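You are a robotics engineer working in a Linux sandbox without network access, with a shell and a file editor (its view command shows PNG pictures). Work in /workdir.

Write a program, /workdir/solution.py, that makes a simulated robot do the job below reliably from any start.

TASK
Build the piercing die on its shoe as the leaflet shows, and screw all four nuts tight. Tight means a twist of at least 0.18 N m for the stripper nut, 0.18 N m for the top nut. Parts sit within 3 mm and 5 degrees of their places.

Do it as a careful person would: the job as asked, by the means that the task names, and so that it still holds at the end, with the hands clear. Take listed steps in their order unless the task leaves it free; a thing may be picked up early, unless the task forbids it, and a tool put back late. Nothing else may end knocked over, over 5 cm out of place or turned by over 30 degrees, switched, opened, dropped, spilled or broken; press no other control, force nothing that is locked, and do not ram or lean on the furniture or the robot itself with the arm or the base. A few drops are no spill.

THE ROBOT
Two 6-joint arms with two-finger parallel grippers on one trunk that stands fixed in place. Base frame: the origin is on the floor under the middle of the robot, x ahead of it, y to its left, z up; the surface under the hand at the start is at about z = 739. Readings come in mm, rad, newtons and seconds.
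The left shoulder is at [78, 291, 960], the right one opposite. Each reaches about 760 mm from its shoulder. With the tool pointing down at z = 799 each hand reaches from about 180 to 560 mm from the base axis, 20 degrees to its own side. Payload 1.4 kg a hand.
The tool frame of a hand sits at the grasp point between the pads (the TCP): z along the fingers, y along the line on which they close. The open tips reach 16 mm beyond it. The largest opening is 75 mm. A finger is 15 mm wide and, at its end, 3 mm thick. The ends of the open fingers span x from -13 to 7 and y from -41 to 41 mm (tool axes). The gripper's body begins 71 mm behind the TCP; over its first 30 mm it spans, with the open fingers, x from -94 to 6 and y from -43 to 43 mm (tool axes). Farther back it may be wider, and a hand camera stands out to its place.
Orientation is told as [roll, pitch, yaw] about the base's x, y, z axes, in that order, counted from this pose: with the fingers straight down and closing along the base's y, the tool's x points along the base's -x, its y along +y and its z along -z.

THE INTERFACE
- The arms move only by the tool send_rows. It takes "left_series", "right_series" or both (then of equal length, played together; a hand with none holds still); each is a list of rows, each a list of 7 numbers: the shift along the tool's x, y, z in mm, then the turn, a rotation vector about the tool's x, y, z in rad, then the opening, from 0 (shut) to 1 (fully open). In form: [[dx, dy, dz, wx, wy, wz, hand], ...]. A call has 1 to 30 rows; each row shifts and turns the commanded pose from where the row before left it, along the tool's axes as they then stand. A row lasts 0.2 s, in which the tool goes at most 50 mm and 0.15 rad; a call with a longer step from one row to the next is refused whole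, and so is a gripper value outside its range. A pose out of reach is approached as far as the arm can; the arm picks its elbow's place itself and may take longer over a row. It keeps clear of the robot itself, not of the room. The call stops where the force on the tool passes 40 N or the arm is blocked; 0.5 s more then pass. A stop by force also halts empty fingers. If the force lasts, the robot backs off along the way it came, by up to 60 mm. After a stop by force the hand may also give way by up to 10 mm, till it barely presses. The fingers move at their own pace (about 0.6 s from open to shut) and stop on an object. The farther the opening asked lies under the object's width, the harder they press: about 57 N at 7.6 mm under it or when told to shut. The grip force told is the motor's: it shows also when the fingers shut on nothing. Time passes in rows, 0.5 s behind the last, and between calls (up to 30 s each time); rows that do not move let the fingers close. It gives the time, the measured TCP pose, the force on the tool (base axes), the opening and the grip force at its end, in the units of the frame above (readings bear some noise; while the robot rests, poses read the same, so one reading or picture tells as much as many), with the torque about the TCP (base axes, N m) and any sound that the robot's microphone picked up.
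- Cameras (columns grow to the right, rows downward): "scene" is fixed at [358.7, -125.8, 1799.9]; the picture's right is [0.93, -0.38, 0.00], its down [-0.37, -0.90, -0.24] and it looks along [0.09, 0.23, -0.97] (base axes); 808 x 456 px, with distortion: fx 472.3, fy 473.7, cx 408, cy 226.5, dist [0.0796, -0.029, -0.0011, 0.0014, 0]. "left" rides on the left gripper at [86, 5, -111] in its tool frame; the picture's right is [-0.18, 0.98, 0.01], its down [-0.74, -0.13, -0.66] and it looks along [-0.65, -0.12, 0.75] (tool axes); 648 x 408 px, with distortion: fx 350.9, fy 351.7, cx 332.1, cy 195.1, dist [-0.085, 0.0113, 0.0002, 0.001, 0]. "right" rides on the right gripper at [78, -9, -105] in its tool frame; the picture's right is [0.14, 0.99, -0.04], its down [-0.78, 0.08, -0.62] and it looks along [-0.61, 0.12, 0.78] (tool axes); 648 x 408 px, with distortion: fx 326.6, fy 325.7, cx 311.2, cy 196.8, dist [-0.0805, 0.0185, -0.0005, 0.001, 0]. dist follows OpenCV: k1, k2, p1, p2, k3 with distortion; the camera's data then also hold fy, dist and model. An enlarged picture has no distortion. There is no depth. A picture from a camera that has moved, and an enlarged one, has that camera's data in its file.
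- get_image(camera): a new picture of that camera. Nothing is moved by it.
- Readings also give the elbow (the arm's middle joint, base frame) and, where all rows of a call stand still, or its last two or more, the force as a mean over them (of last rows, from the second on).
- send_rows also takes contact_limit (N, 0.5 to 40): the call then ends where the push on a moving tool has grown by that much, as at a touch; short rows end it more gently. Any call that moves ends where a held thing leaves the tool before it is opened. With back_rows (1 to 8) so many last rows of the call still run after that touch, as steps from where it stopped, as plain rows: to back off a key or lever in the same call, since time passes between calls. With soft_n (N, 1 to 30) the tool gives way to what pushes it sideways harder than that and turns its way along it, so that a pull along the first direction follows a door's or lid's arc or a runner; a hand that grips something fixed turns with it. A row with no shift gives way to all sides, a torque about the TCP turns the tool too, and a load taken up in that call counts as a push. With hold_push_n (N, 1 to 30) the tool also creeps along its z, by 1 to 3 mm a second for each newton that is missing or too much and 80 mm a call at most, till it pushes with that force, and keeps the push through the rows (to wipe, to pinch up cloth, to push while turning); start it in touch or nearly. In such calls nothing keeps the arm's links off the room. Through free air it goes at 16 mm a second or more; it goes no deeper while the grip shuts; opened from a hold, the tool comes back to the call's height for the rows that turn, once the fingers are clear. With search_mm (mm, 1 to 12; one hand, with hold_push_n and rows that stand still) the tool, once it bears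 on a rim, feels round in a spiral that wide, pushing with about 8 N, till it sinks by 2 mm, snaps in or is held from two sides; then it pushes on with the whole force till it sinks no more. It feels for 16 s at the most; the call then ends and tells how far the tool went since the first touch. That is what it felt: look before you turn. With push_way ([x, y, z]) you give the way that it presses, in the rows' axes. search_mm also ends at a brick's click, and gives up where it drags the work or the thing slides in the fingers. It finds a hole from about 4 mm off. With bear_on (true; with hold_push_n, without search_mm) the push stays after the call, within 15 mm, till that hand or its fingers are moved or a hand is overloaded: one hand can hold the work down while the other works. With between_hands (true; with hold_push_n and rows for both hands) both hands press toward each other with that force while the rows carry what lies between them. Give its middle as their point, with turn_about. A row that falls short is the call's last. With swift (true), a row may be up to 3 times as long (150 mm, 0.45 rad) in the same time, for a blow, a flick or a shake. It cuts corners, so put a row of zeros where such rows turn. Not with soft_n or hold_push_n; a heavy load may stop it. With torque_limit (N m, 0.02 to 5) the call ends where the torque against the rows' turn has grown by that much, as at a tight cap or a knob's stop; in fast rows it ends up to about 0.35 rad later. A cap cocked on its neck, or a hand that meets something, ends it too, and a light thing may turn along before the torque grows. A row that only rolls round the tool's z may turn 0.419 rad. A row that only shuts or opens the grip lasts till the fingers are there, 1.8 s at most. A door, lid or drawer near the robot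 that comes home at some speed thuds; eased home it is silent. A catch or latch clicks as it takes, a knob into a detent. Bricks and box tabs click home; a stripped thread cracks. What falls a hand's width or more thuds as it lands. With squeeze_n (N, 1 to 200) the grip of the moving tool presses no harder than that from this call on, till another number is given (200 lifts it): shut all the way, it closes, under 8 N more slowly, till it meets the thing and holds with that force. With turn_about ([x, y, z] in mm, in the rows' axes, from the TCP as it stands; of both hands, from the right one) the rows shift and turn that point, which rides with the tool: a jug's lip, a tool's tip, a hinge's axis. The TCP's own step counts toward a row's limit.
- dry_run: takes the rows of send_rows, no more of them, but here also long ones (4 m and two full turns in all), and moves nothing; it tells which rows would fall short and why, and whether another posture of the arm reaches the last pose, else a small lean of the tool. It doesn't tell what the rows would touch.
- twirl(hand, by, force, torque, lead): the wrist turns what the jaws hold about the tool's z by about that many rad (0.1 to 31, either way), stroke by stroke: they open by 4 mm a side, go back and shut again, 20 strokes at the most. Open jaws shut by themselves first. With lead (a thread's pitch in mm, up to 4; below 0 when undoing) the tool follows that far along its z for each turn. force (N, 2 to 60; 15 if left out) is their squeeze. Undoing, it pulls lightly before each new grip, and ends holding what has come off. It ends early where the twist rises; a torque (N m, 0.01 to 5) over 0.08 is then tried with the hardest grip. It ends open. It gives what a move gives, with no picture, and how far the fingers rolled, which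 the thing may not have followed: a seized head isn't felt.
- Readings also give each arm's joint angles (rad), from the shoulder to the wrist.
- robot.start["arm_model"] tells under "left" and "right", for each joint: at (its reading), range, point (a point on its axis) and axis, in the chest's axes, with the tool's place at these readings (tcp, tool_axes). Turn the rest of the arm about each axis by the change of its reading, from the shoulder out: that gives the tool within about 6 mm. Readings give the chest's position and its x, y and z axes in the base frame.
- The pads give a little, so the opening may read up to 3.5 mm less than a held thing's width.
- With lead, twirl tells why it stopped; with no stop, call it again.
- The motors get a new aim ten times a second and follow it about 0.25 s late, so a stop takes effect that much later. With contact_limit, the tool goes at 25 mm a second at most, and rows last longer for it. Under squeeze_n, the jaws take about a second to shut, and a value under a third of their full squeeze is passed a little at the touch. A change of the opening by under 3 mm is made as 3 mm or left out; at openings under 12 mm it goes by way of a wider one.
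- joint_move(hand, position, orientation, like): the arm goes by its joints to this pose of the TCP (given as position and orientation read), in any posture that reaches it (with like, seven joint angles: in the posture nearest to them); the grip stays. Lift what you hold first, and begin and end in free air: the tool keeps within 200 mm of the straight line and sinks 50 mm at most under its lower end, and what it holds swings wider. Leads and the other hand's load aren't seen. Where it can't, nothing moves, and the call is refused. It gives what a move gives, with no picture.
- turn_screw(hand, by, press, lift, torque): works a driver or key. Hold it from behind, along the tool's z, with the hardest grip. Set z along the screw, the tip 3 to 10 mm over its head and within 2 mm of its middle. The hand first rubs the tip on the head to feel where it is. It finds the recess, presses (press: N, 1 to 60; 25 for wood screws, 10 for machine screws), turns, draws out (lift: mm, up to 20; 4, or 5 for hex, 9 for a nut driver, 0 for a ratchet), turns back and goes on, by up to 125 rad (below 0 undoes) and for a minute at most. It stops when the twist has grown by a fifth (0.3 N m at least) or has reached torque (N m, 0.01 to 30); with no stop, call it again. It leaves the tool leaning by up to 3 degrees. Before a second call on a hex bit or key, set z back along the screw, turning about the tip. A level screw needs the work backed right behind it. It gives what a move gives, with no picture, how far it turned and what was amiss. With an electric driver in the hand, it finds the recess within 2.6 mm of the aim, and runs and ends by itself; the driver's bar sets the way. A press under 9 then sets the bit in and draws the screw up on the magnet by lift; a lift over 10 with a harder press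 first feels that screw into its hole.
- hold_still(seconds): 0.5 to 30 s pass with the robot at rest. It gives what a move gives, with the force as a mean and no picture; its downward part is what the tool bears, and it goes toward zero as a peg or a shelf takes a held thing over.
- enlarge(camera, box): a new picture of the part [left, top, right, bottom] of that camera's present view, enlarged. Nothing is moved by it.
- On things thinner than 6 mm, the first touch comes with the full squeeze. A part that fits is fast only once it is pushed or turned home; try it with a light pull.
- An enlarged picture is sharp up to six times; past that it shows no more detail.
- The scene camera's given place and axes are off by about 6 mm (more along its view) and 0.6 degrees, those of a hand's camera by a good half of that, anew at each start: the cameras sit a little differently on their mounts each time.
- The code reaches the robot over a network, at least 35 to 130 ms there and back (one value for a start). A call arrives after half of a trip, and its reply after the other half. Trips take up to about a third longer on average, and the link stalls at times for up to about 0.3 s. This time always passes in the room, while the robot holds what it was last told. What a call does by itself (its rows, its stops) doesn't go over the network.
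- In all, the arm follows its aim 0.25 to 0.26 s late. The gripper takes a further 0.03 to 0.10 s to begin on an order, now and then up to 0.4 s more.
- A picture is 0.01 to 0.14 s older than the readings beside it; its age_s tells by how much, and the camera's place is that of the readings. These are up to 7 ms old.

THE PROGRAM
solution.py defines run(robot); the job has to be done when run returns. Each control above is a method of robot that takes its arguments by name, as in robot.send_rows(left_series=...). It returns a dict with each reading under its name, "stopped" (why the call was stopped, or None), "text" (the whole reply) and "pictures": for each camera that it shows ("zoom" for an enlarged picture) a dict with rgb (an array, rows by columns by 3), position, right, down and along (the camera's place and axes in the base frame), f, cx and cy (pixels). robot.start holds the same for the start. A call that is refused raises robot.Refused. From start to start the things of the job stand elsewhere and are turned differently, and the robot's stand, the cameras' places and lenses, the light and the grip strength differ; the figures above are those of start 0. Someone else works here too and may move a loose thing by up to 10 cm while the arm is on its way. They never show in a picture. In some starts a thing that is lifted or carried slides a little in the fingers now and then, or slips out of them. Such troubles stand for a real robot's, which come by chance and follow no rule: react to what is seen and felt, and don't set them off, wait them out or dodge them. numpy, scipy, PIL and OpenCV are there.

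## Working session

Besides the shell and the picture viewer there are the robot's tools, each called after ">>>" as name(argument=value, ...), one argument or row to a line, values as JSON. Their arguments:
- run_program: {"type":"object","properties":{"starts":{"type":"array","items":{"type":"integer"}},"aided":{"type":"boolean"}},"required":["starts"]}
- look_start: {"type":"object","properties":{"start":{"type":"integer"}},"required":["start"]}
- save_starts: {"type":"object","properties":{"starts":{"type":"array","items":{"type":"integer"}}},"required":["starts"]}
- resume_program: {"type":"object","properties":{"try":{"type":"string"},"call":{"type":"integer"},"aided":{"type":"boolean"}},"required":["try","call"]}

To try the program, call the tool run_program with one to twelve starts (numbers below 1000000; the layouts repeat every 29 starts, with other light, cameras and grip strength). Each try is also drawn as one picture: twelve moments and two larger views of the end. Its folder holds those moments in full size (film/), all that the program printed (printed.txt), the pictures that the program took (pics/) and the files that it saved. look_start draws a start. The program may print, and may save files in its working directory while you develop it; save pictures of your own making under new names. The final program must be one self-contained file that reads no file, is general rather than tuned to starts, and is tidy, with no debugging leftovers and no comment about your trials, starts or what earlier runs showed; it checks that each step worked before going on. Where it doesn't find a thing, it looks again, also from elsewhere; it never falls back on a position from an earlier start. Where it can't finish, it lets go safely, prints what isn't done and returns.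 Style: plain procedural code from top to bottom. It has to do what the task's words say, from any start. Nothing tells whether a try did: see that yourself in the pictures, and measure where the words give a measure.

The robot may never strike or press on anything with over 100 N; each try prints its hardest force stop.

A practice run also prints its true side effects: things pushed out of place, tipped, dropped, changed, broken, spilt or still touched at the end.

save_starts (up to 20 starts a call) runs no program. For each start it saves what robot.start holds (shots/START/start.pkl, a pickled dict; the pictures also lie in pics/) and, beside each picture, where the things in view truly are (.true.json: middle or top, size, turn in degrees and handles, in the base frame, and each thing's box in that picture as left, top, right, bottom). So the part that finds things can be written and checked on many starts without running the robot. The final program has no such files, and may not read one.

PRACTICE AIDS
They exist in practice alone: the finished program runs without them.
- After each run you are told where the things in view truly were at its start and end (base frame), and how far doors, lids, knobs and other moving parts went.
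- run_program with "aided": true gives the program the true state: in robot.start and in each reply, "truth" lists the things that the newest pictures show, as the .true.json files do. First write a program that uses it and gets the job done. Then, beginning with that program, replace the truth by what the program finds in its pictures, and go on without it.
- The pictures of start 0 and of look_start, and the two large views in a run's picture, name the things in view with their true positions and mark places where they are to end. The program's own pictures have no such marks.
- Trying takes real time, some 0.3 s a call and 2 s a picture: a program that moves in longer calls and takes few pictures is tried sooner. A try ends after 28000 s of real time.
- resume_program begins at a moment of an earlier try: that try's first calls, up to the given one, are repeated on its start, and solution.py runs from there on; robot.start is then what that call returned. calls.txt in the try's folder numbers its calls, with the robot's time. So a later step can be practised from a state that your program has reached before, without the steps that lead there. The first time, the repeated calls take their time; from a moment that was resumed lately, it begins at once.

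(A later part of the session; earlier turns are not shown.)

```bash
cd /workdir && cat src/30_arm.py src/40_vision.py
```

```text
# -------------------------------------------------------------------- arms
# Joints: swing, shoulder, elbow (0 when straight), wrist pitch, wrist sway, wrist roll.
# The readings come from the motors; arm.offset is what the true joints have more than they.

SHOULDERS = {'left': np.array([60., 300., 960.]), 'right': np.array([60., -300., 960.])}
SHOULDER_OFFSET, UPPER_ARM, FOREARM, WRIST_LINK, ELBOW_BEND = 20., 264., 252.3, 73.8, .2399
WRIST_IN_TOOL = np.array([-44., 0., -166.4])
LOWEST = np.array([-2.5, -1.5, .25, -1.52, -1.5, -2.04])
HIGHEST = np.array([2.5, 2.0, 2.75, 1.52, 1.5, 2.04])
FULL_OPENING = 75.
TIP = np.array([1., 0., 16.])


def joints_of(hand, poses):
    """Inverse kinematics, also of stacked poses; out of reach the elbow comes out as 0."""
    x, y, z, place = (poses[..., :3, i] for i in range(4))
    wrist = place + WRIST_IN_TOOL[0] * x + WRIST_IN_TOOL[2] * z - SHOULDERS[hand]
    swing = np.arctan2(wrist[..., 1], wrist[..., 0])
    cos, sin = np.cos(swing), np.sin(swing)
    x_side, y_side, z_side = (axis[..., 1] * cos - axis[..., 0] * sin for axis in (x, y, z))
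    pitch = np.arctan2(z[..., 0] * cos + z[..., 1] * sin, z[..., 2]) % (2 * np.pi)
    out = np.hypot(wrist[..., 0], wrist[..., 1]) - SHOULDER_OFFSET - WRIST_LINK * np.sin(pitch)
    high = wrist[..., 2] - WRIST_LINK * np.cos(pitch)
    elbow = np.arccos(np.clip((out ** 2 + high ** 2 - UPPER_ARM ** 2 - FOREARM ** 2) / (2 * UPPER_ARM * FOREARM), -1, 1))
    shoulder = np.arctan2(out, high) - np.arctan2(FOREARM * np.sin(elbow), UPPER_ARM + FOREARM * np.cos(elbow))
    return np.stack([swing, shoulder, elbow, pitch - shoulder - elbow - ELBOW_BEND,
                     np.arcsin(np.clip(z_side, -1, 1)), np.arctan2(-x_side, y_side)], -1)


def kinematics(hand, joints):
    """The tool's pose at these joint angles, and its Jacobian."""
    swing, shoulder, elbow, bend, sway, roll = joints
    ahead, side = np.array([np.cos(swing), np.sin(swing), 0]), np.array([-np.sin(swing), np.cos(swing), 0])
    points = [SHOULDERS[hand], SHOULDERS[hand] + SHOULDER_OFFSET * ahead]
    for link, angle in ((UPPER_ARM, shoulder), (FOREARM, shoulder + elbow), (WRIST_LINK, shoulder + elbow + ELBOW_BEND + bend)):
        along = np.sin(angle) * ahead + np.cos(angle) * UP
        points.append(points[-1] + link * along)
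    across = np.cos(angle) * ahead - np.sin(angle) * UP
    z = np.cos(sway) * along + np.sin(sway) * side
    level = np.cos(sway) * side - np.sin(sway) * along
    axes = np.array([np.cos(roll) * across - np.sin(roll) * level, np.cos(roll) * level + np.sin(roll) * across, z]).T
    pose = frame(points[-1] - axes @ WRIST_IN_TOOL, axes)
    hinges = np.array([UP, side, side, side, -across, -z])
    return pose, np.hstack([np.cross(hinges, pose[:3, 3] - np.array(points + points[-1:])), hinges]).T


def joint_margin(arm, poses):
    """How far the joint nearest to its limit is from it at these true poses."""
    true = joints_of(arm.hand, poses)
    joints = true - arm.offset
    return np.minimum(joints - LOWEST, HIGHEST - joints).min(-1)


def motor_pose(arm, pose):
    return kinematics(arm.hand, joints_of(arm.hand, pose) - arm.offset)[0]


def true_pose(arm, reading):
    return kinematics(arm.hand, joints_of(arm.hand, reading) + arm.offset)[0]


def take_readings(reply):
    for hand, arm in arms.items():
        roll, pitch, yaw = reply[hand + '_orientation']
        axes = rotation([0, 0, yaw]) @ rotation([0, pitch, 0]) @ rotation([roll, 0, 0]) @ np.diag([-1., 1., -1.])
        arm.reading = frame(reply[hand + '_position'], axes)
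        arm.pose = true_pose(arm, arm.reading)
        arm.opening = reply[hand + '_opening']
        arm.force = np.array(reply.get(hand + '_mean force', reply[hand + '_contact_force']))
        arm.torque = np.array(reply[hand + '_ft_torque'])
        if arm.held:
            arm.held.pose = arm.pose @ arm.hold


def play(arm, poses, rest=1, **limits):
    """Sends one row for each of these true poses and then some rows of rest; returns the last reply."""
    rows, aims = [], []
    aim = motor_pose(arm, arm.aim)
    for pose in list(poses) + [poses[-1]] * rest:
        goal = motor_pose(arm, pose)
        step = inverse(aim) @ goal
        rows.append(np.r_[step[:3, 3], rotation_vector(step), arm.grip / FULL_OPENING].round(6).tolist())
        aims.append(pose)
        aim = goal
    for first in range(0, len(rows), 30):
        reply = world.robot.send_rows(**{arm.hand + '_series': rows[first:first + 30]}, **limits)
        take_readings(reply)
        arm.aim = aims[first:first + 30][-1]
        if reply['stopped'] or any('out of reach' in key for key in reply):
            arm.aim = arm.pose
            break
    return reply


def paced(path, step, turn):
    """Poses along a path of poses, at most a step and a turn apart, with a gentle start and end."""
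    moves = np.array([difference(a, b) for a, b in zip(path, path[1:])])
    marks = np.r_[0, np.cumsum(np.maximum(length(moves[:, :3]) / step, length(moves[:, 3:]) / turn) + 1e-9)]
    count = int(np.ceil(marks[-1] + min(marks[-1], 1.5)))
    speeds = np.minimum(1, .4 * np.minimum(np.arange(count) + 1, count - np.arange(count)))
    places = np.interp(np.cumsum(speeds) / speeds.sum() * marks[-1], marks, np.arange(len(path)))
    legs = np.minimum(places.astype(int), len(moves) - 1)
    return [stepped(path[leg], moves[leg] * (place - leg)) for leg, place in zip(legs, places)]


def glide(arm, goal, step=15., rest=1, **limits):
    """Moves the aim in a straight line."""
    return play(arm, paced([arm.aim, goal], step, .13), rest, **limits)


def set_grip(arm, opening):
    arm.grip = float(np.clip(opening, 0, FULL_OPENING))
    return play(arm, [arm.aim], rest=2)


def within_reach(arm, pose):
    """The pose, pitched forward and drawn in as far as the joints ask for."""
    ahead = unit((pose[:3, 3] - SHOULDERS[arm.hand]) * [1, 1, 0])
    for _ in range(60):
        joints = joints_of(arm.hand, pose) - arm.offset
        if joints[2] > LOWEST[2] and joints[3] < HIGHEST[3]:
            break
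        pose = shifted(turned(pose, .015 * np.cross(ahead, UP)), -.5 * ahead)
    return kinematics(arm.hand, np.clip(joints, LOWEST, HIGHEST) + arm.offset)[0]


def travel(arm, goal, step=35.):
    """Moves to a goal over everything that stands on the bench: up, across and down."""
    for _ in range(3):
        play(arm, paced(free_path(arm, goal), step, .13))
        if length(difference(arm.pose, goal)[:3]) < 14:
            arm.aim = stepped(arm.aim, difference(arm.aim, arm.pose) / 2)
            return
        arm.aim = arm.pose
    raise Unfinished('the %s arm is held up on its way' % arm.hand)


def free_path(arm, goal):
    ends = (within_reach(arm, arm.aim), goal)
    for height in np.arange(min(end[2, 3] for end in ends), world.table + 330, 20):
        columns = [[end] + [within_reach(arm, shifted(end, rise * UP))
                            for rise in np.arange(height - end[2, 3], 0, -20)[::-1]] for end in ends]
        first, last = (joints_of(arm.hand, column[-1]) for column in columns)
        across = [kinematics(arm.hand, joints)[0] for joints in np.linspace(first, last, 3 + int(abs(last - first).max() / .06))]
        across = [within_reach(arm, shifted(pose, max(0, height - pose[2, 3]) * UP)) for pose in across]
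        room = clearance(np.array(across), body_points(arm), obstacles(arm.held))
        away = np.min([length(np.array(across)[:, :3, 3] - end[:3, 3]) for end in ends], 0)
        if np.all(room > np.minimum(25, .5 * away - 2)):
            break
    return [arm.aim] + columns[0] + across[1:-1] + columns[1][::-1]


# -------------------------------------------------------------- collisions

# Sections of a finger: z, x of its front edge, thickness; its back is flat.
FINGER = np.array([[16, -4, 3.4], [6, -13, 5.2], [-11, -26, 8.2], [-54, -52, 25.5], [-71, -60, 25.5]])
FINGER_BACK = 6.5


def hand_points(arm, opening):
    """Balls (x, y, z, radius) that cover the hand, in the tool's frame."""
    balls = []
    for z in (16, 11, 6, 0, -6, -12, -20, -28, -36, -45, -54, -63):
        front, thick = (np.interp(-z, -FINGER[:, 0], FINGER[:, i]) for i in (1, 2))
        for x in np.linspace(front, FINGER_BACK, 2 + int((FINGER_BACK - front) / 9)):
            balls += [(x, side * (opening / 2 + t), z, 0) for side in (1, -1) for t in ((0, thick) if x in (front, FINGER_BACK) else (thick,))]
    balls += [(x, y, -76, 13) for x in (-80, -55, -30, -5) for y in (-36, -18, 0, 18, 36)]
    eye = arm.mount[:3, 3] - 10 * arm.mount[:3, 2]
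    balls += [(*eye, 30), (45, 0, -125, 24), (-44, 0, -120, 52), (*WRIST_IN_TOOL, 50)]
    return np.array(balls, float)


def body_points(arm):
    """Balls that cover the hand and the underside of what it holds."""
    balls = hand_points(arm, max(arm.opening, arm.grip))
    if arm.held:
        long, wide = solids_of(arm.held)[0, 2:4]
        foot = [(x, y, 0) for x in np.linspace(-long, long, 7) for y in (-wide, 0, wide)]
        balls = np.vstack([balls, np.c_[carry(arm.hold, foot), np.zeros(len(foot))]])
    return balls


def obstacles(*but):
    return [thing for thing in world.things if not any(thing is other for other in but)]


def clearance(poses, balls, things, bench=True):
    """Least distance of the balls, at each of the tool's poses, from the things and all that is under them."""
    points = (balls[:, :3] @ poses[:, :3, :3].transpose(0, 2, 1) + poses[:, None, :3, 3]).astype(np.float32)
    radii = np.broadcast_to(balls[:, 3], points.shape[:2])
    room = points[..., 2] - world.table - radii if bench else np.full(radii.shape, 30.)
    for thing in things:
        near = points[..., 2] - radii < top_of(thing) + 30
        for axis in (0, 1):
            near &= abs(points[..., axis] - thing.pose[axis, 3]) - radii < thing.shape.radius * world.scale + 30
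        if near.any():
            local = carry(inverse(upright(thing.pose[:3, 3], yaw_of(thing.pose))), points[near])
            gap = room[near]
            for x, y, long, wide, radius, _, top, _ in solids_of(thing):
                flat = length(np.maximum(abs(local[:, :2] - [x, y]) - [long - radius, wide - radius], 0)) - radius
                high = local[:, 2] - top
                outside = np.hypot(np.maximum(flat, 0), np.maximum(high, 0))
                gap = np.minimum(gap, outside + np.minimum(np.maximum(flat, high), 0) - radii[near])
            room[near] = gap
    return room.min(1)


# ------------------------------------------------------------------ seeing

def camera_pose(picture):
    return frame(picture['position'], np.array([picture['right'], picture['down'], picture['along']]).T)


def make_view(picture, arm=None):
    """A picture without distortion, with the camera's true pose."""
    lens = np.array([[picture['f'], 0, picture['cx']], [0, picture.get('fy', picture['f']), picture['cy']], [0, 0, 1.]])
    rgb = picture['rgb']
    if 'dist' in picture:
        maps = cv2.initUndistortRectifyMap(lens, np.array(picture['dist'], float), None, lens, rgb.shape[1::-1], cv2.CV_32FC1)
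        rgb = cv2.remap(rgb, *maps, cv2.INTER_CUBIC, borderMode=cv2.BORDER_REPLICATE)
    view = Record(rgb=rgb, lens=lens, pose=camera_pose(picture), tool=None, levels={})
    if arm:
        view.tool, view.opening = arm.pose, arm.opening
        view.pose = arm.pose @ arm.mount @ inverse(arm.reading @ arm.told_mount) @ view.pose
    view.pose[:3, :3] = rotation(rotation_vector(view.pose))
    return view


def smoothed(view, blur):
    if blur not in view.levels:
        view.levels[blur] = cv2.GaussianBlur(view.rgb.astype(np.float32), (0, 0), .7 * blur)
    return view.levels[blur]


def pixels(lens, points):
    return points[..., :2] / points[..., 2:] * np.diag(lens)[:2] + lens[:2, 2]


def sample(image, places):
    return cv2.remap(image, places.astype(np.float32), None, cv2.INTER_LINEAR, borderMode=cv2.BORDER_REPLICATE)


def box_corners(thing, margin=0.):
    solids = solids_of(thing)
    long, wide = solids[:, 2:4].max(0) + margin
    return carry(thing.pose, [(x, y, z) for x in (long, -long) for y in (wide, -wide) for z in (0, solids[:, 6].max())])


def look(arm, points):
    """An enlarged view of these points from the hand's camera; the whole picture if they are out of it."""
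    height, width = arm.picture_size
    seen = carry(inverse(arm.pose @ arm.mount), points)
    seen[:, 2] = np.maximum(seen[:, 2], 5)
    spread = np.minimum((seen[:, :2] ** 2).sum(1) / seen[:, 2] ** 2, 1.5)
    seen[:, :2] *= (1 + arm.distortion[0] * spread + arm.distortion[1] * spread ** 2)[:, None]
    places = pixels(arm.lens, seen)
    middle = (places.min(0) + places.max(0)) / 2
    half = np.maximum(places.max(0) - middle, [width / 9, height / 9])
    box = np.clip(np.r_[middle - half, middle + half], 0, [width, height] * 2).astype(int)
    if min(box[2:] - box[:2]) < 30:
        return make_view(world.robot.get_image(camera=arm.hand)['pictures'][arm.hand], arm)
    return make_view(world.robot.enlarge(camera=arm.hand, box=box.tolist())['pictures']['zoom'], arm)


def outline(x, y, long, wide, radius, z, step):
    """Points round a rounded rectangle, anticlockwise, and the outline's direction at each."""
    points, ways = [], []
    count = max(3, round(radius * np.pi / 2 / step))
    for quarter, signs in enumerate(((1, 1), (-1, 1), (-1, -1), (1, -1))):
        centre = np.array([x + signs[0] * (long - radius), y + signs[1] * (wide - radius), z])
        angles = (quarter + (np.arange(count) + .5) / count) * np.pi / 2
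        side = 2 * ((long, wide)[quarter % 2] - radius)
        straight = round(side / step / 1.5)
        along = np.r_[np.zeros(count), (np.arange(straight) + .5) / max(straight, 1) * side]
        angles = np.r_[angles, np.full(straight, (quarter + 1) * np.pi / 2)]
        ways.append(np.stack([-np.sin(angles), np.cos(angles), 0 * angles], 1))
        points.append(centre + radius * np.stack([np.cos(angles), np.sin(angles), 0 * angles], 1) + along[:, None] * ways[-1])
    return np.vstack(points), np.vstack(ways)


PRISM_FACES = np.array([[np.cos(a), np.sin(a), 0] for a in np.arange(16) * np.pi / 8] + [UP, -UP])


def solid_hull(solid, grow):
    x, y, long, wide, radius, foot, top, chamfer = solid
    sides = PRISM_FACES[:16, :2]
    return PRISM_FACES, np.r_[sides @ [x, y] + abs(sides) @ [long - radius, wide - radius] + .98 * radius, top, -foot] + grow


def hand_hulls(opening):
    hulls = [(np.vstack([np.eye(3), -np.eye(3)]), np.array([9, 62, -61, 95, 62, 120.]))]
    for side in (1, -1):
        for (z0, front0, thick0), (z1, front1, thick1) in zip(FINGER[:3], FINGER[1:]):
            slope, taper = (front1 - front0) / (z1 - z0), (thick1 - thick0) / (z1 - z0)
            faces = np.array([[1, 0, 0], [-1, 0, slope], [0, -side, 0], [0, side, -taper], UP, -UP])
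            limits = np.array([FINGER_BACK, slope * z0 - front0, -opening / 2, opening / 2 + thick0 - taper * z0, z0, -z1])
            hulls.append((faces, limits + length(faces)))
    return hulls


def hidden(points, eye, hulls):
    """Which points have one of the convex hulls between them and the eye."""
    covered = np.zeros(len(points), bool)
    for faces, limits in hulls:
        rates = (eye - points) @ faces.T
        rates[abs(rates) < 1e-9] = 1e-9
        reach = (limits - points @ faces.T) / rates
        covered |= np.where(rates < 0, reach, 0).max(1, initial=0) < np.where(rates > 0, reach, 1).min(1, initial=1)
    return covered


def model_edges(form, eye, step):
    """Points on the edges of a shape that an eye sees, with the edges' directions, at nominal size."""
    parts = []
    for x, y, long, wide, radius, foot, top, chamfer in form.solids:
        parts.append(outline(x, y, long - chamfer, wide - chamfer, radius - chamfer, top, step))
        points, ways = outline(x, y, long, wide, radius, foot, step)
        facing = (unit(eye - points)[:, :2] * ways[:, 1::-1]) @ [1, -1] > .1
        parts.append((points[facing], ways[facing]))
        heights = np.arange(foot + step / 2, top - chamfer, step)
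        for corner in {(sx * (long - radius), sy * (wide - radius)) for sx in (1, -1) for sy in (1, -1)}:
            sight = eye[:2] - [x, y] - corner
            for side in (1, -1) if length(sight) > 1.5 * radius else ():
                angle = np.arctan2(sight[1], sight[0]) + side * np.arccos(radius / length(sight))
                outward = np.array([np.cos(angle), np.sin(angle)])
                if min(outward * corner) > -1e-6:
                    parts.append((np.r_[radius * outward + corner + [x, y], 0] + np.outer(heights, UP), np.outer(0 * heights - side, UP)))
    for x, y, diameter, z in form.holes:
        points, ways = outline(x, y, diameter / 2, diameter / 2, diameter / 2, z, .7 * step)
        parts.append((points, -ways))
    points, ways = (np.vstack(group) for group in zip(*parts))
    seen = ~hidden(points, eye, [solid_hull(solid, -.15) for solid in form.solids])
    return points[seen], ways[seen]


def in_sight(view, points, others=()):
    """Which points lie in the picture, with neither the fingers nor other things before them."""
    height, width = view.rgb.shape[:2]
    eye = view.pose[:3, 3]
    seen = carry(inverse(view.pose), points)
    places = pixels(view.lens, seen)
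    clear = (seen[:, 2] > 10) & (places > 4).all(1) & (places < [width - 5, height - 5]).all(1)
    blinds = [] if view.tool is None else [(view.tool, hand_hulls(view.opening))]
    middle = points.mean(0)
    spread = length(points - middle).max() / length(middle - eye)
    for other in others:
        size = np.hypot(other.shape.radius, other.shape.top / 2) * world.scale
        sight = carry(other.pose, other.shape.top * world.scale / 2 * UP) - eye
        if length(unit(sight) - unit(middle - eye)) < spread + size / length(sight):
            blinds.append((other.pose, [solid_hull(solid, .8) for solid in solids_of(other)]))
    for pose, hulls in blinds:
        back = inverse(pose)
        clear[clear] = ~hidden(carry(back, points[clear]), carry(back, eye), hulls)
    return clear


def visible_edges(view, thing, pose, others, step):
    points, ways = model_edges(thing.shape, carry(inverse(pose), view.pose[:3, 3]) / world.scale, step)
    points = points * world.scale
    clear = in_sight(view, carry(pose, points), others)
    return points[clear], ways[clear]


def edge_pixels(view, pose, points, ways):
    """Where edge points fall in the picture, and the edges' normals there."""
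    relative = inverse(view.pose) @ pose
    places = pixels(view.lens, carry(relative, points))
    along = unit(pixels(view.lens, carry(relative, points + .01 * ways)) - places)
    return places, along[:, ::-1] * [-1, 1]


def crossings(view, places, normals, reach):
    """Edges of the picture along each normal within reach (pixels): their offsets and how clear they are."""
    blur = int(np.clip(round(reach / 7), 1, 4))
    steps = np.arange(-np.ceil(reach / blur) - 1.5, np.ceil(reach / blur) + 1.6, .5) * blur
    lines = places[:, None] + steps[None, :, None] * normals[:, None]
    beside = normals[:, None, ::-1] * [blur, -blur]
    before, on, after = (sample(smoothed(view, blur), lines + side * beside) for side in (-1, 0, 1))
    profile = (before + on + after) / 3
    slope = length(profile[:, 2:] - profile[:, :-2])
    low, middle, high = slope[:, :-2], slope[:, 1:-1], slope[:, 2:]
    peak = (middle > low) & (middle >= high)
    offsets = steps[2:-2] + peak * blur * .25 * (low - high) / np.minimum(low - 2 * middle + high, -1e-6)
    doubt = (1.5 + .05 * profile[:, 2:-2].mean(2)) ** 2 + 1.5 * length(after - before)[:, 2:-2] ** 2
    return offsets, peak * middle ** 2 / (middle ** 2 + doubt) * np.sqrt(middle / (middle.max(1, keepdims=True) + 1e-6))


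def fit_edges(views, edges_in, pose, spread, reaches, expected=None):
    """Draws a model's edges onto those of the pictures, from coarse to fine reaches (mm).

    spread is the uncertainty of the expected pose: shift and turn along its own axes.
    Gives the pose, the share of the edges that were found, their number and the pose's covariance.
    """
    expected = pose if expected is None else expected
    prior = np.diag(1 / np.array(spread, float) ** 2)
    for reach in reaches:
        found = []
        for view in views:
            points, ways = edges_in(view, pose)
            if len(points) > 5:
                places, normals = edge_pixels(view, pose, points, ways)
                per_mm = view.lens[0, 0] / length(carry(pose, points.mean(0)) - view.pose[:3, 3])
                span = max(2.5, reach * per_mm)
                found.append((view, points, places, normals, per_mm, span, *crossings(view, places, normals, span)))
        if not found:
            return Record(pose=expected, share=0., count=0, covariance=np.linalg.inv(prior))
        for narrow in np.geomspace(2, 6, 4):
            error = inverse(expected) @ pose
            matrix, vector = prior.copy(), -prior @ np.r_[error[:3, 3], rotation_vector(error)]
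            support = []
            for view, points, places, normals, per_mm, span, offsets, clarity in found:
                relative = inverse(view.pose) @ pose
                seen = carry(relative, points)
                misses = offsets - ((pixels(view.lens, seen) - places) * normals).sum(1)[:, None]
                weights = clarity * np.exp(-.5 * (misses / max(.5, span / narrow)) ** 2)
                total = weights.sum(1)
                slopes = normals * np.diag(view.lens)[:2]
                slopes = np.c_[slopes, -(slopes * seen[:, :2]).sum(1) / seen[:, 2]] / seen[:, 2:] @ relative[:3, :3]
                jacobian = np.c_[slopes, np.cross(points, slopes)]
                trust = total / (total + .15) / (.4 ** 2 + (.2 * per_mm) ** 2 + (.5 * span / narrow) ** 2)
                matrix += jacobian.T @ (jacobian * trust[:, None])
                vector += jacobian.T @ (trust * (weights * misses).sum(1) / (total + 1e-9))
                support.append(np.minimum(1.5 * total, 1))
            step = np.linalg.solve(matrix, vector)
            pose = pose @ frame(step[:3], rotation(step[3:]))
    support = np.concatenate(support)
    return Record(pose=pose, share=support.mean(), count=len(support), covariance=np.linalg.inv(matrix))


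def fit_thing(views, thing, spread, reaches=(3, 1.5, .8), start=None):
    others = obstacles(thing)
    step = 1.5 if thing.shape.radius < 30 else 2.5
    return fit_edges(views, lambda view, pose: visible_edges(view, thing, pose, others, step),
                     thing.pose if start is None else start, spread, reaches, thing.pose)


def edge_field(image):
    """The direction of the picture's edges as a doubled angle, of length 1 where they are clear."""
    across, down = (cv2.Sobel(image, cv2.CV_32F, *order, scale=1 / 8) for order in ((1, 0), (0, 1)))
    xx, yy, xy = ((a * b).sum(2) for a, b in ((across, across), (down, down), (across, down)))
    return np.dstack([xx - yy, 2 * xy]) / (xx + yy + (1.5 + .05 * image.mean(2)) ** 2)[..., None]


def doubled(normals):
    return np.stack([normals[:, 0] ** 2 - normals[:, 1] ** 2, 2 * normals[:, 0] * normals[:, 1]], 1).astype(np.float32)


def search_picture(view, thing, reach, rolls=(0,), depths=(1,), grain=1.):
    """The pose, shifted across the line of sight by up to reach, at which a thing's edges match best."""
    eye = view.pose[:3, 3]
    sight = carry(thing.pose, thing.shape.top * world.scale / 2 * UP) - eye
    shrink = min(1., length(sight) / view.lens[0, 0] / grain)
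    small = cv2.resize(view.rgb, None, fx=shrink, fy=shrink, interpolation=cv2.INTER_AREA).astype(np.float32)
    span = int(reach * shrink * view.lens[0, 0] / length(sight)) + 1
    field = cv2.GaussianBlur(edge_field(cv2.GaussianBlur(small, (0, 0), .6)), (0, 0), 1)
    field = np.pad(field, ((2 * span,) * 2, (2 * span,) * 2, (0, 0)))
    points, ways = visible_edges(view, thing, thing.pose, obstacles(thing), 3 * grain)
    best, best_pose = 0, thing.pose
    for roll in rolls:
        for depth in depths:
            pose = shifted(turned(thing.pose, roll * unit(sight), eye), (depth - 1) * sight)
            places, normals = edge_pixels(view, pose, points, ways)
            scores = np.zeros((2 * span + 1,) * 2, np.float32)
            for (column, row), way in zip(((places + .5) * shrink).astype(int) + span, doubled(normals)):
                if 0 <= column < small.shape[1] + 2 * span and 0 <= row < small.shape[0] + 2 * span:
                    scores += field[row:row + 2 * span + 1, column:column + 2 * span + 1] @ way
            if scores.max() > best:
                offset = (np.array(np.unravel_index(scores.argmax(), scores.shape))[::-1] - span) / shrink
                ray = view.pose[:3, :3].T @ sight
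                ray = view.pose[:3, :3] @ (ray / ray[2] + np.r_[offset / view.lens[0, 0], 0])
                best, best_pose = scores.max(), turned(pose, np.cross(unit(sight), unit(ray)), eye)
    return best_pose
```

```bash
cd /workdir && cat src/50_calib.py src/60_plan.py src/70_handle.py
```

```text
# ------------------------------------------------------------- calibration

JOINT_DOUBT = np.array([.025, .015, .02, .06, .03, .03])
MOUNT_DOUBT = np.array([3.5, 3.5, 3.5, .005, .005, .005])


def start_up(robot):
    cv2.setNumThreads(1)
    vars(world).update(robot=robot, scale=1., table=739., things=[], sightings=[])
    for hand in HANDS:
        arms[hand] = Record(hand=hand, offset=np.zeros(6), mount_error=np.zeros(6), held=None, grip=FULL_OPENING, fingers=None)
    take_readings(robot.start)
    for hand, arm in arms.items():
        picture = robot.start['pictures'][hand]
        view = make_view(picture)
        arm.aim, arm.lens, arm.distortion, arm.picture_size = arm.pose, view.lens, picture['dist'], view.rgb.shape[:2]
        arm.mount = arm.told_mount = inverse(arm.reading) @ view.pose


def bearing(arm, place):
    return np.arctan2(*(place - SHOULDERS[arm.hand])[1::-1])


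def viewpoint(arm, place, yaw, tilt, height):
    """The tool's pose, so high over a place, from which its camera sees the place clear of the fingers."""
    axes = tool_axes(yaw, tilt)
    window = np.array([40., 0., 16.])
    sight = axes @ (window - arm.mount[:3, 3])
    return frame(place - axes @ window + sight * (height + (axes @ window)[2]) / sight[2], axes)


def park(arm):
    side = np.sign(SHOULDERS[arm.hand][1])
    arm.grip = 0. if arm.held else FULL_OPENING
    goal = frame([270, 430 * side, world.table + 230], tool_axes(.5 * side, .15))
    if length(difference(arm.aim, goal)[:3]) > 30:
        travel(arm, goal, 45)


def solve_calibration():
    """Fits both arms' joint offsets and camera mounts, the shoe's pose and the parts' size to all sightings of the shoe."""
    shoe = world.shoe
    doubt = np.r_[JOINT_DOUBT, MOUNT_DOUBT, JOINT_DOUBT, MOUNT_DOUBT, 30, 30, 10, .3, .05]
    for _ in range(6):
        values = np.concatenate([np.r_[arm.offset, arm.mount_error] for arm in arms.values()] + [[0, 0, world.table - 739, 0, world.scale - 1]])
        matrix, vector = np.diag(1 / doubt ** 2), -values / doubt ** 2
        for hand, joints, seen in world.sightings:
            arm, first = arms[hand], 12 * HANDS.index(hand)
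            tool, rates = kinematics(hand, joints + arm.offset)
            camera = tool @ arm.mount
            found = camera @ frame(seen[:3, 3] * world.scale, seen[:3, :3])
            jacobian = np.zeros((6, 29))
            jacobian[:, first:first + 6] = rates
            jacobian[:3, first:first + 6] += np.cross(rates[3:].T, found[:3, 3] - tool[:3, 3]).T
            jacobian[:3, first + 6:first + 9] = jacobian[3:, first + 9:first + 12] = tool[:3, :3]
            jacobian[:3, first + 9:first + 12] = np.cross(tool[:3, :3].T, found[:3, 3] - camera[:3, 3]).T
            jacobian[[0, 1, 2, 5], [24, 25, 26, 27]] = -1
            jacobian[:3, 28] = camera[:3, :3] @ seen[:3, 3]
            noise = np.array([.9, .9, .9, .005, .005, .004])
            miss = difference(found, shoe.pose) / noise
            jacobian /= noise[:, None]
            trust = 1 / max(1, length(miss) / 5)
            matrix += trust * jacobian.T @ jacobian
            vector += trust * jacobian.T @ miss
        for first, arm in zip((6, 18), arms.values()):
            if arm.fingers:
                lever = arm.mount[:3, :3] @ arm.fingers.place
                jacobian = np.hstack([np.eye(3), np.cross(np.eye(3), lever).T])
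                matrix[first:first + 6, first:first + 6] += jacobian.T @ arm.fingers.trust @ jacobian
                vector[first:first + 6] -= jacobian.T @ arm.fingers.trust @ (arm.mount[:3, 3] + lever)
        step = np.linalg.solve(matrix, vector)
        for first, arm in zip((0, 12), arms.values()):
            aim = motor_pose(arm, arm.aim)
            arm.offset = arm.offset + step[first:first + 6]
            arm.mount_error = arm.mount_error + step[first + 6:first + 12]
            arm.mount = stepped(arm.told_mount, arm.mount_error)
            arm.aim, arm.pose = true_pose(arm, aim), true_pose(arm, arm.reading)
        shoe.pose = stepped(shoe.pose, np.r_[step[24:27], 0, 0, step[27]])
        world.table, world.scale = shoe.pose[2, 3], world.scale + step[28]


def finger_edges(opening):
    """Points on the outline that the camera sees of the fingers, and its directions."""
    points, ways = [], []
    for side in (1, -1):
        back = [(FINGER_BACK, side * (opening / 2 + thick), z) for z, _, thick in FINGER[:4]]
        front = [(x, side * (opening / 2), z) for z, x, _ in FINGER[:4]]
        for line in (np.array(back), np.array(front)):
            for start, end in zip(line, line[1:]):
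                points += list(np.linspace(start, end, 14)[1:-1])
                ways += [unit(end - start)] * 12
    return np.array(points), np.array(ways)


def sight_fingers(arm, views):
    """Finds the fingers' outline in views with different backgrounds."""
    for view in views:
        view.pose = inverse(view.tool) @ view.pose
    fits = [fit_edges(views, lambda view, pose: finger_edges(view.opening), frame([0, y, z]), [3, 3, 3, .002, .002, .002], (3, 1.5, .8), frame())
            for y in (-2, 2) for z in (-3, 3)]
    found = max(fits, key=lambda fit: fit.share)
    if found.share > .35:
        arm.fingers = Record(place=carry(inverse(arm.mount), found.pose[:3, 3]), trust=np.linalg.inv(20 * found.covariance[:3, :3] + .1 * np.eye(3)))
    return found


def sight_shoe(arm, first):
    """Measures the shoe from where the hand is and adds that to the calibration."""
    shoe = world.shoe
    view = look(arm, box_corners(shoe, 70 if first else 25))
    if first:
        start = search_picture(view, shoe, 80, np.linspace(-.16, .16, 9), (.9, .95, 1, 1.05, 1.1), 2.)
    else:
        start = search_picture(view, shoe, 25, (-.04, 0, .04), (.97, 1, 1.03), 1.5)
    found = fit_thing([view], shoe, [40, 40, 40, .15, .15, .15], (6, 3, 1.5, .8), start)
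    if found.share > .45 and found.count > 150:
        seen = inverse(arm.pose @ arm.mount) @ found.pose
        world.sightings.append((arm.hand, joints_of(arm.hand, arm.reading), frame(seen[:3, 3] / world.scale, seen[:3, :3])))
        solve_calibration()
    return found


def calibrate(arm):
    """Looks at the shoe from many sides, to learn where the hand and its camera truly are."""
    stations = [(0, .1, 190), (-.6, -.15, 150), (-1.2, .3, 140), (-1.7, -.1, 180), (-1.6, .15, 130), (-.7, .45, 150),
                (0, -.2, 130), (.1, .5, 130), (.7, .05, 200), (1.2, .4, 150), (1.7, .1, 130), (1.3, -.2, 160), (.5, .2, 130)]
    count = lambda: sum(hand == arm.hand for hand, _, _ in world.sightings)
    for turn, tilt, height in stations:
        middle = carry(world.shoe.pose, [0, 0, 22])
        goal = within_reach(arm, viewpoint(arm, middle, bearing(arm, middle) + turn, tilt, height))
        while clearance(goal[None], body_points(arm), [])[0] < 135:
            goal = within_reach(arm, shifted(goal, 10 * UP))
        travel(arm, goal, 45)
        sight_shoe(arm, count() < 2)
    if count() < 6:
        raise Unfinished('the %s camera does not make out the shoe' % arm.hand)
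    views = []
    for opening, shift in ((FULL_OPENING, 0), (45, -30), (FULL_OPENING, -30)):
        arm.grip = opening
        glide(arm, within_reach(arm, shifted(arm.aim, [shift, 0, 0])), rest=4)
        views.append(look(arm, carry(arm.pose, finger_edges(opening + 10)[0] + [0, 0, 6])))
    sight_fingers(arm, views)
    solve_calibration()


# ---------------------------------------------------------- choosing grasps

TILTS = np.radians(np.arange(-10, 46, 5))
YAWS = np.radians(np.arange(0, 360, 10))


def grasp_frames(grip, yaws=None):
    """The tool's poses in a part's frame for one of its grips, by yaw and tilt."""
    x, y, height, _, closing = grip
    if yaws is None:
        yaws = YAWS if closing is None else [closing, closing + np.pi]
    tilted = np.array([frame(axes=tool_axes(0, tilt)) @ frame(-TIP - [6 * np.sin(tilt), 0, 0]) for tilt in TILTS])
    return np.array([upright(np.array([x, y, height]) * world.scale, yaw) for yaw in yaws])[:, None] @ tilted


def pose_costs(arm, poses, opening, rise, things, soft=3.):
    """How awkward each pose is, and the same one higher by rise; infinite where it cannot be taken."""
    margin = np.minimum(joint_margin(arm, poses), joint_margin(arm, frame(rise * UP) @ poses))
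    room, far_room = np.zeros(margin.shape), np.zeros(margin.shape)
    usable = margin > .02
    if usable.any():
        balls = hand_points(arm, opening)
        room[usable] = clearance(poses[usable], balls[balls[:, 3] == 0], things, bench=False)
        far_room[usable] = clearance(poses[usable], balls[balls[:, 3] > 0], things)
    costs = 6 * np.exp(-margin / .08) + 8 * np.exp(-room / soft) + 6 * np.exp(-far_room / 6)
    return np.where((room > .5) & (far_room > 0), costs, np.inf)


def best_grasp(thing, goal, rise_out, rise_in, hands=HANDS):
    """The hand and grasp with which a thing is best taken from where it is to its goal, or None."""
    best = None
    others = obstacles(thing)
    for grip in thing.shape.grips:
        frames = grasp_frames(grip)
        count, width = len(frames), grip[3] * world.scale
        for hand in hands:
            arm = arms[hand]
            wide = min(FULL_OPENING, width + 18)
            taking = pose_costs(arm, thing.pose @ frames, wide, rise_out, world.things)
            giving = pose_costs(arm, goal @ frames, width + 6, rise_in, others, 2.)
            total = taking[:, None] + giving[None] + 6 * (TILTS - .1) ** 2
            if not thing.shape.circular:
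                total[np.subtract.outer(np.arange(count), np.arange(count)) % (count // 2) > 0] = np.inf
            take, give, tilt = np.unravel_index(total.argmin(), total.shape)
            if total.min() < (best.cost if best else np.inf):
                best = Record(cost=total.min(), arm=arm, frame=frames[take, tilt], width=width, opening=wide, tilt=TILTS[tilt],
                              height=grip[2] * world.scale, goal=goal @ frames[give, tilt] @ inverse(frames[take, tilt]))
    return best


# --------------------------------------------------------- handling parts

def steer(arm, goal, tolerance=1.5, tries=3, step=15.):
    """Brings the tool itself, not only its aim, to a goal nearby."""
    for _ in range(tries):
        miss = difference(arm.pose, goal)
        if length(miss[:3]) < tolerance and length(miss[3:]) < .01 * tolerance:
            break
        glide(arm, stepped(arm.aim, miss), step)


def measure(arm, thing, spread, reach=8.):
    """Looks for a thing near its expected pose and fits its edges."""
    view = look(arm, box_corners(thing, reach + 2))
    start = search_picture(view, thing, reach, grain=.5 if thing.shape.radius < 30 else .8)
    return fit_thing([view], thing, spread, start=start)


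def level(pose):
    return upright(pose[:3, 3], yaw_of(pose))


def locate(arm, thing, reach=8.):
    """Measures a thing that stands on the bench or on the die; tells whether it was seen."""
    found = measure(arm, thing, [reach, reach, 3, 1e-4, 1e-4, 1e-4 if thing.shape.circular else .1], reach)
    if found.share > .35:
        thing.pose = level(found.pose)
    return found.share > .35


def pick(thing, grasp, rise):
    arm = grasp.arm
    over = thing.shape.top * world.scale - grasp.height
    arm.grip = grasp.opening
    travel(arm, within_reach(arm, shifted(thing.pose @ grasp.frame, (over + 30) * UP)))
    locate(arm, thing, 22)
    for height in (over + 5, 0):
        steer(arm, shifted(thing.pose @ grasp.frame, height * UP), 2)
        locate(arm, thing, 5)
    steer(arm, thing.pose @ grasp.frame, 1.2)
    hold = inverse(arm.pose) @ thing.pose
    set_grip(arm, 0)
    arm.held, arm.hold = thing, between_pads(thing, hold, grasp)
    glide(arm, shifted(arm.aim, rise * UP), 8)
    check_hold(arm, True)


def between_pads(thing, hold, grasp):
    """A part's pose in the tool's frame once the pads have closed on it and lined it up."""
    point = carry(grasp.frame, TIP)
    normal = hold[:3, :3] @ grasp.frame[:3, 1]
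    hold = turned(hold, np.cross(normal, [0, 1, 0]), carry(hold, point))
    return shifted(hold, [0, -carry(hold, point)[1], 0])


def check_hold(arm, fresh=False):
    """Looks at the held part and takes note where it has moved in the fingers."""
    thing = arm.held
    found = measure(arm, thing, [.7, .7, .7, .01, .01, 1e-4 if thing.shape.circular else .01], 4)
    eye = (arm.pose @ arm.mount)[:3, 3]
    ends = carry(inverse(thing.pose), box_corners(thing))
    before, after = (carry(pose, ends) - eye for pose in (thing.pose, found.pose))
    if fresh or length(np.cross(after, unit(before))).max() > .7:
        arm.hold, thing.pose = inverse(arm.pose) @ found.pose, found.pose
    return found


def press_down(arm, distance, force, step=2.):
    """Lowers the tool by at most a distance; tells whether it met the force on its way."""
    poses = [shifted(arm.aim, -depth * UP) for depth in np.linspace(0, distance, 2 + int(distance / step))[1:]]
    return bool(play(arm, poses, 0, contact_limit=force)['stopped'])


def sight_base(arm, base):
    """Measures the part that the next one goes on, and with it all that is built so far."""
    found = measure(arm, base, [4, 4, 2, .004, .004, .015], 7)
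    if found.share > .35 and found.count > 30:
        change = found.pose @ inverse(base.pose)
        for thing in world.things:
            if thing.fitted:
                thing.pose = change @ thing.pose


def insert(arm, base, seat, drop, sink):
    """Sets the held part on its place again and again, corrected by sight each time, till it sinks in."""
    thing = arm.held
    entry = seat @ frame(drop * UP)
    travel(arm, shifted(base.pose @ entry @ inverse(arm.hold), 13 * UP))
    side = np.cross(UP, unit((arm.pose[:3, 3] - SHOULDERS[arm.hand]) * [1, 1, 0]))
    line = arm.aim
    for attempt in range(25):
        sight_base(arm, base)
        check_hold(arm)
        miss = difference(thing.pose, base.pose @ entry)
        log('  peck', attempt, deg(-miss).round(1), arm.force.round(0))
        if attempt and miss[2] > sink and length(miss[:2]) < 1.5:
            return True
        if attempt:
            sight = thing.pose[:3, 3] - (arm.pose @ arm.mount)[:3, 3]
            miss[:3] -= np.clip(miss[2], -1, 1) * sight / sight[2]
        gain = 1 if attempt < 2 or length(miss[:2]) > 3 else .6
        line = shifted(turned(line, gain * miss[3:] * [.6, .6, 1], thing.pose[:3, 3]), gain * miss[:3])
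        line = shifted(line, (arm.pose[2, 3] + miss[2] - line[2, 3]) * UP)
        lifted = shifted(arm.aim, (line[2, 3] + 9 - arm.aim[2, 3]) * UP)
        play(arm, paced([arm.aim, lifted, shifted(line, 11 * UP + 3 * side), shifted(line, 6 * UP)], 4, .1), 0)
        press_down(arm, 13 + min(drop, 6), 6)
    return False
```

```bash
cd /workdir && cat dev/hooks.py dev/sh.py tmp/exp.py solution.py
```

```text
# development hooks: logging, truth, pictures
import glob,pickle,time,os,sys,traceback
for _f in sorted(glob.glob(SRC+'/*.py')): exec(compile(open(_f).read(),_f,'exec'))
np.set_printoptions(precision=2,suppress=True,linewidth=200)
from PIL import Image
D=Record(calls=0,log=None,truth={},clock=0,npic=0,save=True,t0=time.time(),lastreply=None,verbose=False)
def log(*a):
    if D.log is None: D.log=open('log.txt','w')
    print('[%d %.0f]'%(D.calls,D.clock),*[round(float(x),2) if isinstance(x,(float,np.floating)) else x for x in a],file=D.log,flush=True)
def deg(d): return np.r_[d[:3],np.degrees(d[3:])]
STD=('stopped','text','clock','chest position','chest axes','pictures','truth','arm_model')
class Wrap:
    def __init__(s,r): s.r=r;s.start=r.start;s.Refused=r.Refused
    def __getattr__(s,n):
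        def f(**k):
            D.calls+=1
            r=getattr(s.r,n)(**k)
            D.clock=r.get('clock',D.clock)
            if 'truth' in r: D.truth=r['truth']
            ex={a:b for a,b in r.items() if a not in STD and not a.startswith(('left_','right_')) and 'joints allow' not in a}
            if 'left_position' in r: D.lastreply=r
            if r.get('stopped') or (ex and n not in('enlarge','get_image')): log('  !',n,r.get('stopped'),ex)
            return r
        return f
def draw(view,edges):
    im=(255*(view.rgb/255.)**.7).astype(np.uint8)
    for p in edges:
        q=np.round(p).astype(int)
        if 0<=q[0]<im.shape[1]-1 and 0<=q[1]<im.shape[0]-1: im[q[1]:q[1]+2,q[0]:q[0]+2]=(255,0,255)
    return im
def sheet(ims,name,cols=3):
    ims=[cv2.resize(i,ims[0].shape[1::-1]) for i in ims]
    while len(ims)%cols: ims.append(ims[0]*0)
    Image.fromarray(np.vstack([np.hstack(ims[i:i+cols]) for i in range(0,len(ims),cols)])).save(name)
def snap(view,edges,label):
    D.npic+=1
    if D.save:
        os.makedirs('dbg',exist_ok=True)
        im=draw(view,edges);cv2.putText(im,'%d %s'%(D.npic,label),(4,14),0,.5,(255,255,0),1)
        cv2.imwrite('dbg/%04d.jpg'%D.npic,im[...,::-1],[1,88])
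    return D.npic
_fit_thing=fit_thing
def fit_thing(views,thing,spread,*a,**k):
    f=_fit_thing(views,thing,spread,*a,**k)
    if getattr(D,'quiet',0): return f
    ids=[]
    for v in views:
        p,w=visible_edges(v,thing,f.pose,obstacles(thing),2.)
        ids.append(snap(v,edge_pixels(v,f.pose,p,w)[0] if len(p) else [],'%s %.2f'%(thing.kind,f.share)))
    log('   fit',ids,thing.kind,'share',f.share,f.count,'d',deg(difference(thing.pose,f.pose)))
    return f
_sight_fingers=sight_fingers
def sight_fingers(arm,views):
    f=_sight_fingers(arm,views)
    ids=[snap(v,edge_pixels(v,f.pose,*finger_edges(v.opening))[0],'fingers') for v in views]
    for v in views: v.levels={}
    if D.verbose: pickle.dump(views,open('fingers_%s.pkl'%arm.hand,'wb'))
    log('fingers',arm.hand,ids,f.share,f.pose[:3,3],np.sqrt(np.diag(f.covariance))[:3]);return f
def checkpoint(name):
    w={k:v for k,v in vars(world).items() if k!='robot'}
    pickle.dump((w,arms),open('state_%s.pkl'%name,'wb'));log('CHECKPOINT',name,'call',D.calls)
def restore(robot,path):
    w,a=pickle.load(open(path,'rb'));vars(world).update(w,robot=robot);arms.update(a);cv2.setNumThreads(1)
def truth_pose(t): return upright(t['centre'][:2]+[t['foot_top_z'][0]],np.radians(t['yaw']))
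def truth_things(tr):
    L=[new_thing(t['name'].replace('die shoe','shoe'),truth_pose(t)) for t in tr]
    for k in('guide pillar','headed punch'):
        a,b=[t.pose[:3,3] for t in L if t.kind==k]
        L.append(new_thing('rack',upright(np.r_[(a+b)[:2]/2,L[0].pose[2,3]],np.arctan2(*(a-b)[1::-1]))))
    return L
def guarded(f):
    def run(robot):
        try: f(Wrap(robot))
        except Exception: log(traceback.format_exc());print('EXC',traceback.format_exc().splitlines()[-1])
        log('end cpu',time.process_time(),'wall',time.time()-D.t0)
    return run
import sys,cv2,numpy as np
# usage: sh.py cols run id id run id ...
cols=int(sys.argv[1]);ims=[]
for a in sys.argv[2:]:
    if 'start' in a: run=a;continue
    for i in (range(int(a.split('-')[0]),int(a.split('-')[1])+1) if '-' in a else [int(a)]):
        im=cv2.imread(f'/workdir/runs/{run}/dbg/{i:04d}.jpg');W,H=(648,408) if cols<4 else (486,306)
        s=min(W/im.shape[1],H/im.shape[0]);im=cv2.resize(im,None,fx=s,fy=s,interpolation=cv2.INTER_AREA)[:H,:W]
        ims.append(np.pad(im,((0,H-im.shape[0]),(0,W-im.shape[1]),(0,0))))
while len(ims)%cols: ims.append(ims[0]*0)
cv2.imwrite('/workdir/tmp/a.png',np.vstack([np.hstack(ims[i:i+cols]) for i in range(0,len(ims),cols)]))
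def of(kind): return [t for t in world.things if t.kind==kind]
def tru(kind): return [(t['centre'],t['foot_top_z'],t.get('tilt'),t['yaw']) for t in D.truth if t['name']==kind]
def verify(arm,thing,ref):
    sight_base(arm,ref)
    f=measure(arm,thing,[3,3,5,.02,.02,.02],8);thing.pose=f.pose;thing.fitted=True
    log('RESULT',thing.kind,(inverse(ref.pose)@thing.pose)[:3,3]/world.scale,np.degrees(lean_of(inverse(ref.pose)@thing.pose)),tru(thing.kind),tru('die shoe'))
def release(arm,g,up=40):
    thing=arm.held
    arm.held=None;set_grip(arm,g.width+7);glide(arm,within_reach(arm,shifted(arm.aim,up*UP)))
def bring(thing,x,zend,zentry,ref=None,rise=15,sink=3):
    k=world.scale;ref=ref or world.shoe
    g=best_grasp(thing,level(ref.pose@frame(np.array([x,0,zend])*k)),rise+10,(zentry-zend)*k+14);arm=g.arm
    log('GRASP',thing.kind,arm.hand,g.cost,np.degrees(g.tilt),g.width)
    park(arms['left' if arm.hand=='right' else 'right'])
    seat=level(inverse(level(ref.pose))@g.goal)
    pick(thing,g,rise);log('opening',arm.opening,'force',arm.force,'hold err',deg(difference(inverse(g.frame),arm.hold)))
    ok=insert(arm,ref,seat,(zentry-zend)*k,sink)
    return arm,g,seat
def whole(thing,x,zend,zentry,ref=None,rise=15,force=12):
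    ref=ref or world.shoe
    arm,g,seat=bring(thing,x,zend,zentry,ref,rise)
    for i in range(3):
        left=difference(ref.pose@seat,thing.pose)[2]
        if i and left<1: break
        r=press_down(arm,left+force*.8+4,force,3);log('  seat',r,deg(difference(ref.pose@seat,thing.pose)).round(1),arm.force)
    release(arm,g,thing.shape.top-g.height+30);verify(arm,thing,ref)
    checkpoint(thing.kind.split()[-1]+str(x))
def add(kind,x,y,G): world.things.append(new_thing(kind,G@upright([x,y,731])))
SRC='/workdir/src'
exec(open('/workdir/dev/hooks.py').read());exec(open('/workdir/tmp/exp.py').read())
@guarded
def run(robot):
    restore(robot,'/workdir/runs/011_start4/state_cal.pkl');take_readings(robot.start)
    G=world.shoe.pose@inverse(upright([427,42,731],np.radians(96)));world.shoe.fitted=True
    for t in world.things[1:]: t.pose=G@t.pose
    add('stripper nut',384,174,G);add('top nut',312,-30,G)
    SHAPES['die button'].grips[0]=(0,0,9,19.8,None)
    for t in world.things: t.shape=SHAPES[t.kind]
    for kind,xs,zend,zentry,F in(('die button',(12,-12),14,22,22),('strip guide',(36,-36),22,48.3,10),('stripper plate',(0,),33,48.3,10)):
        for t,x in zip(of(kind),xs): whole(t,x,zend,zentry,force=F)
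    globals()['TILTS']=np.array([0.]);TIP[0]=0
    arm,g,seat=bring(of('stripper nut')[1],36,41,48.3,sink=.9)
    checkpoint('nuton')
```

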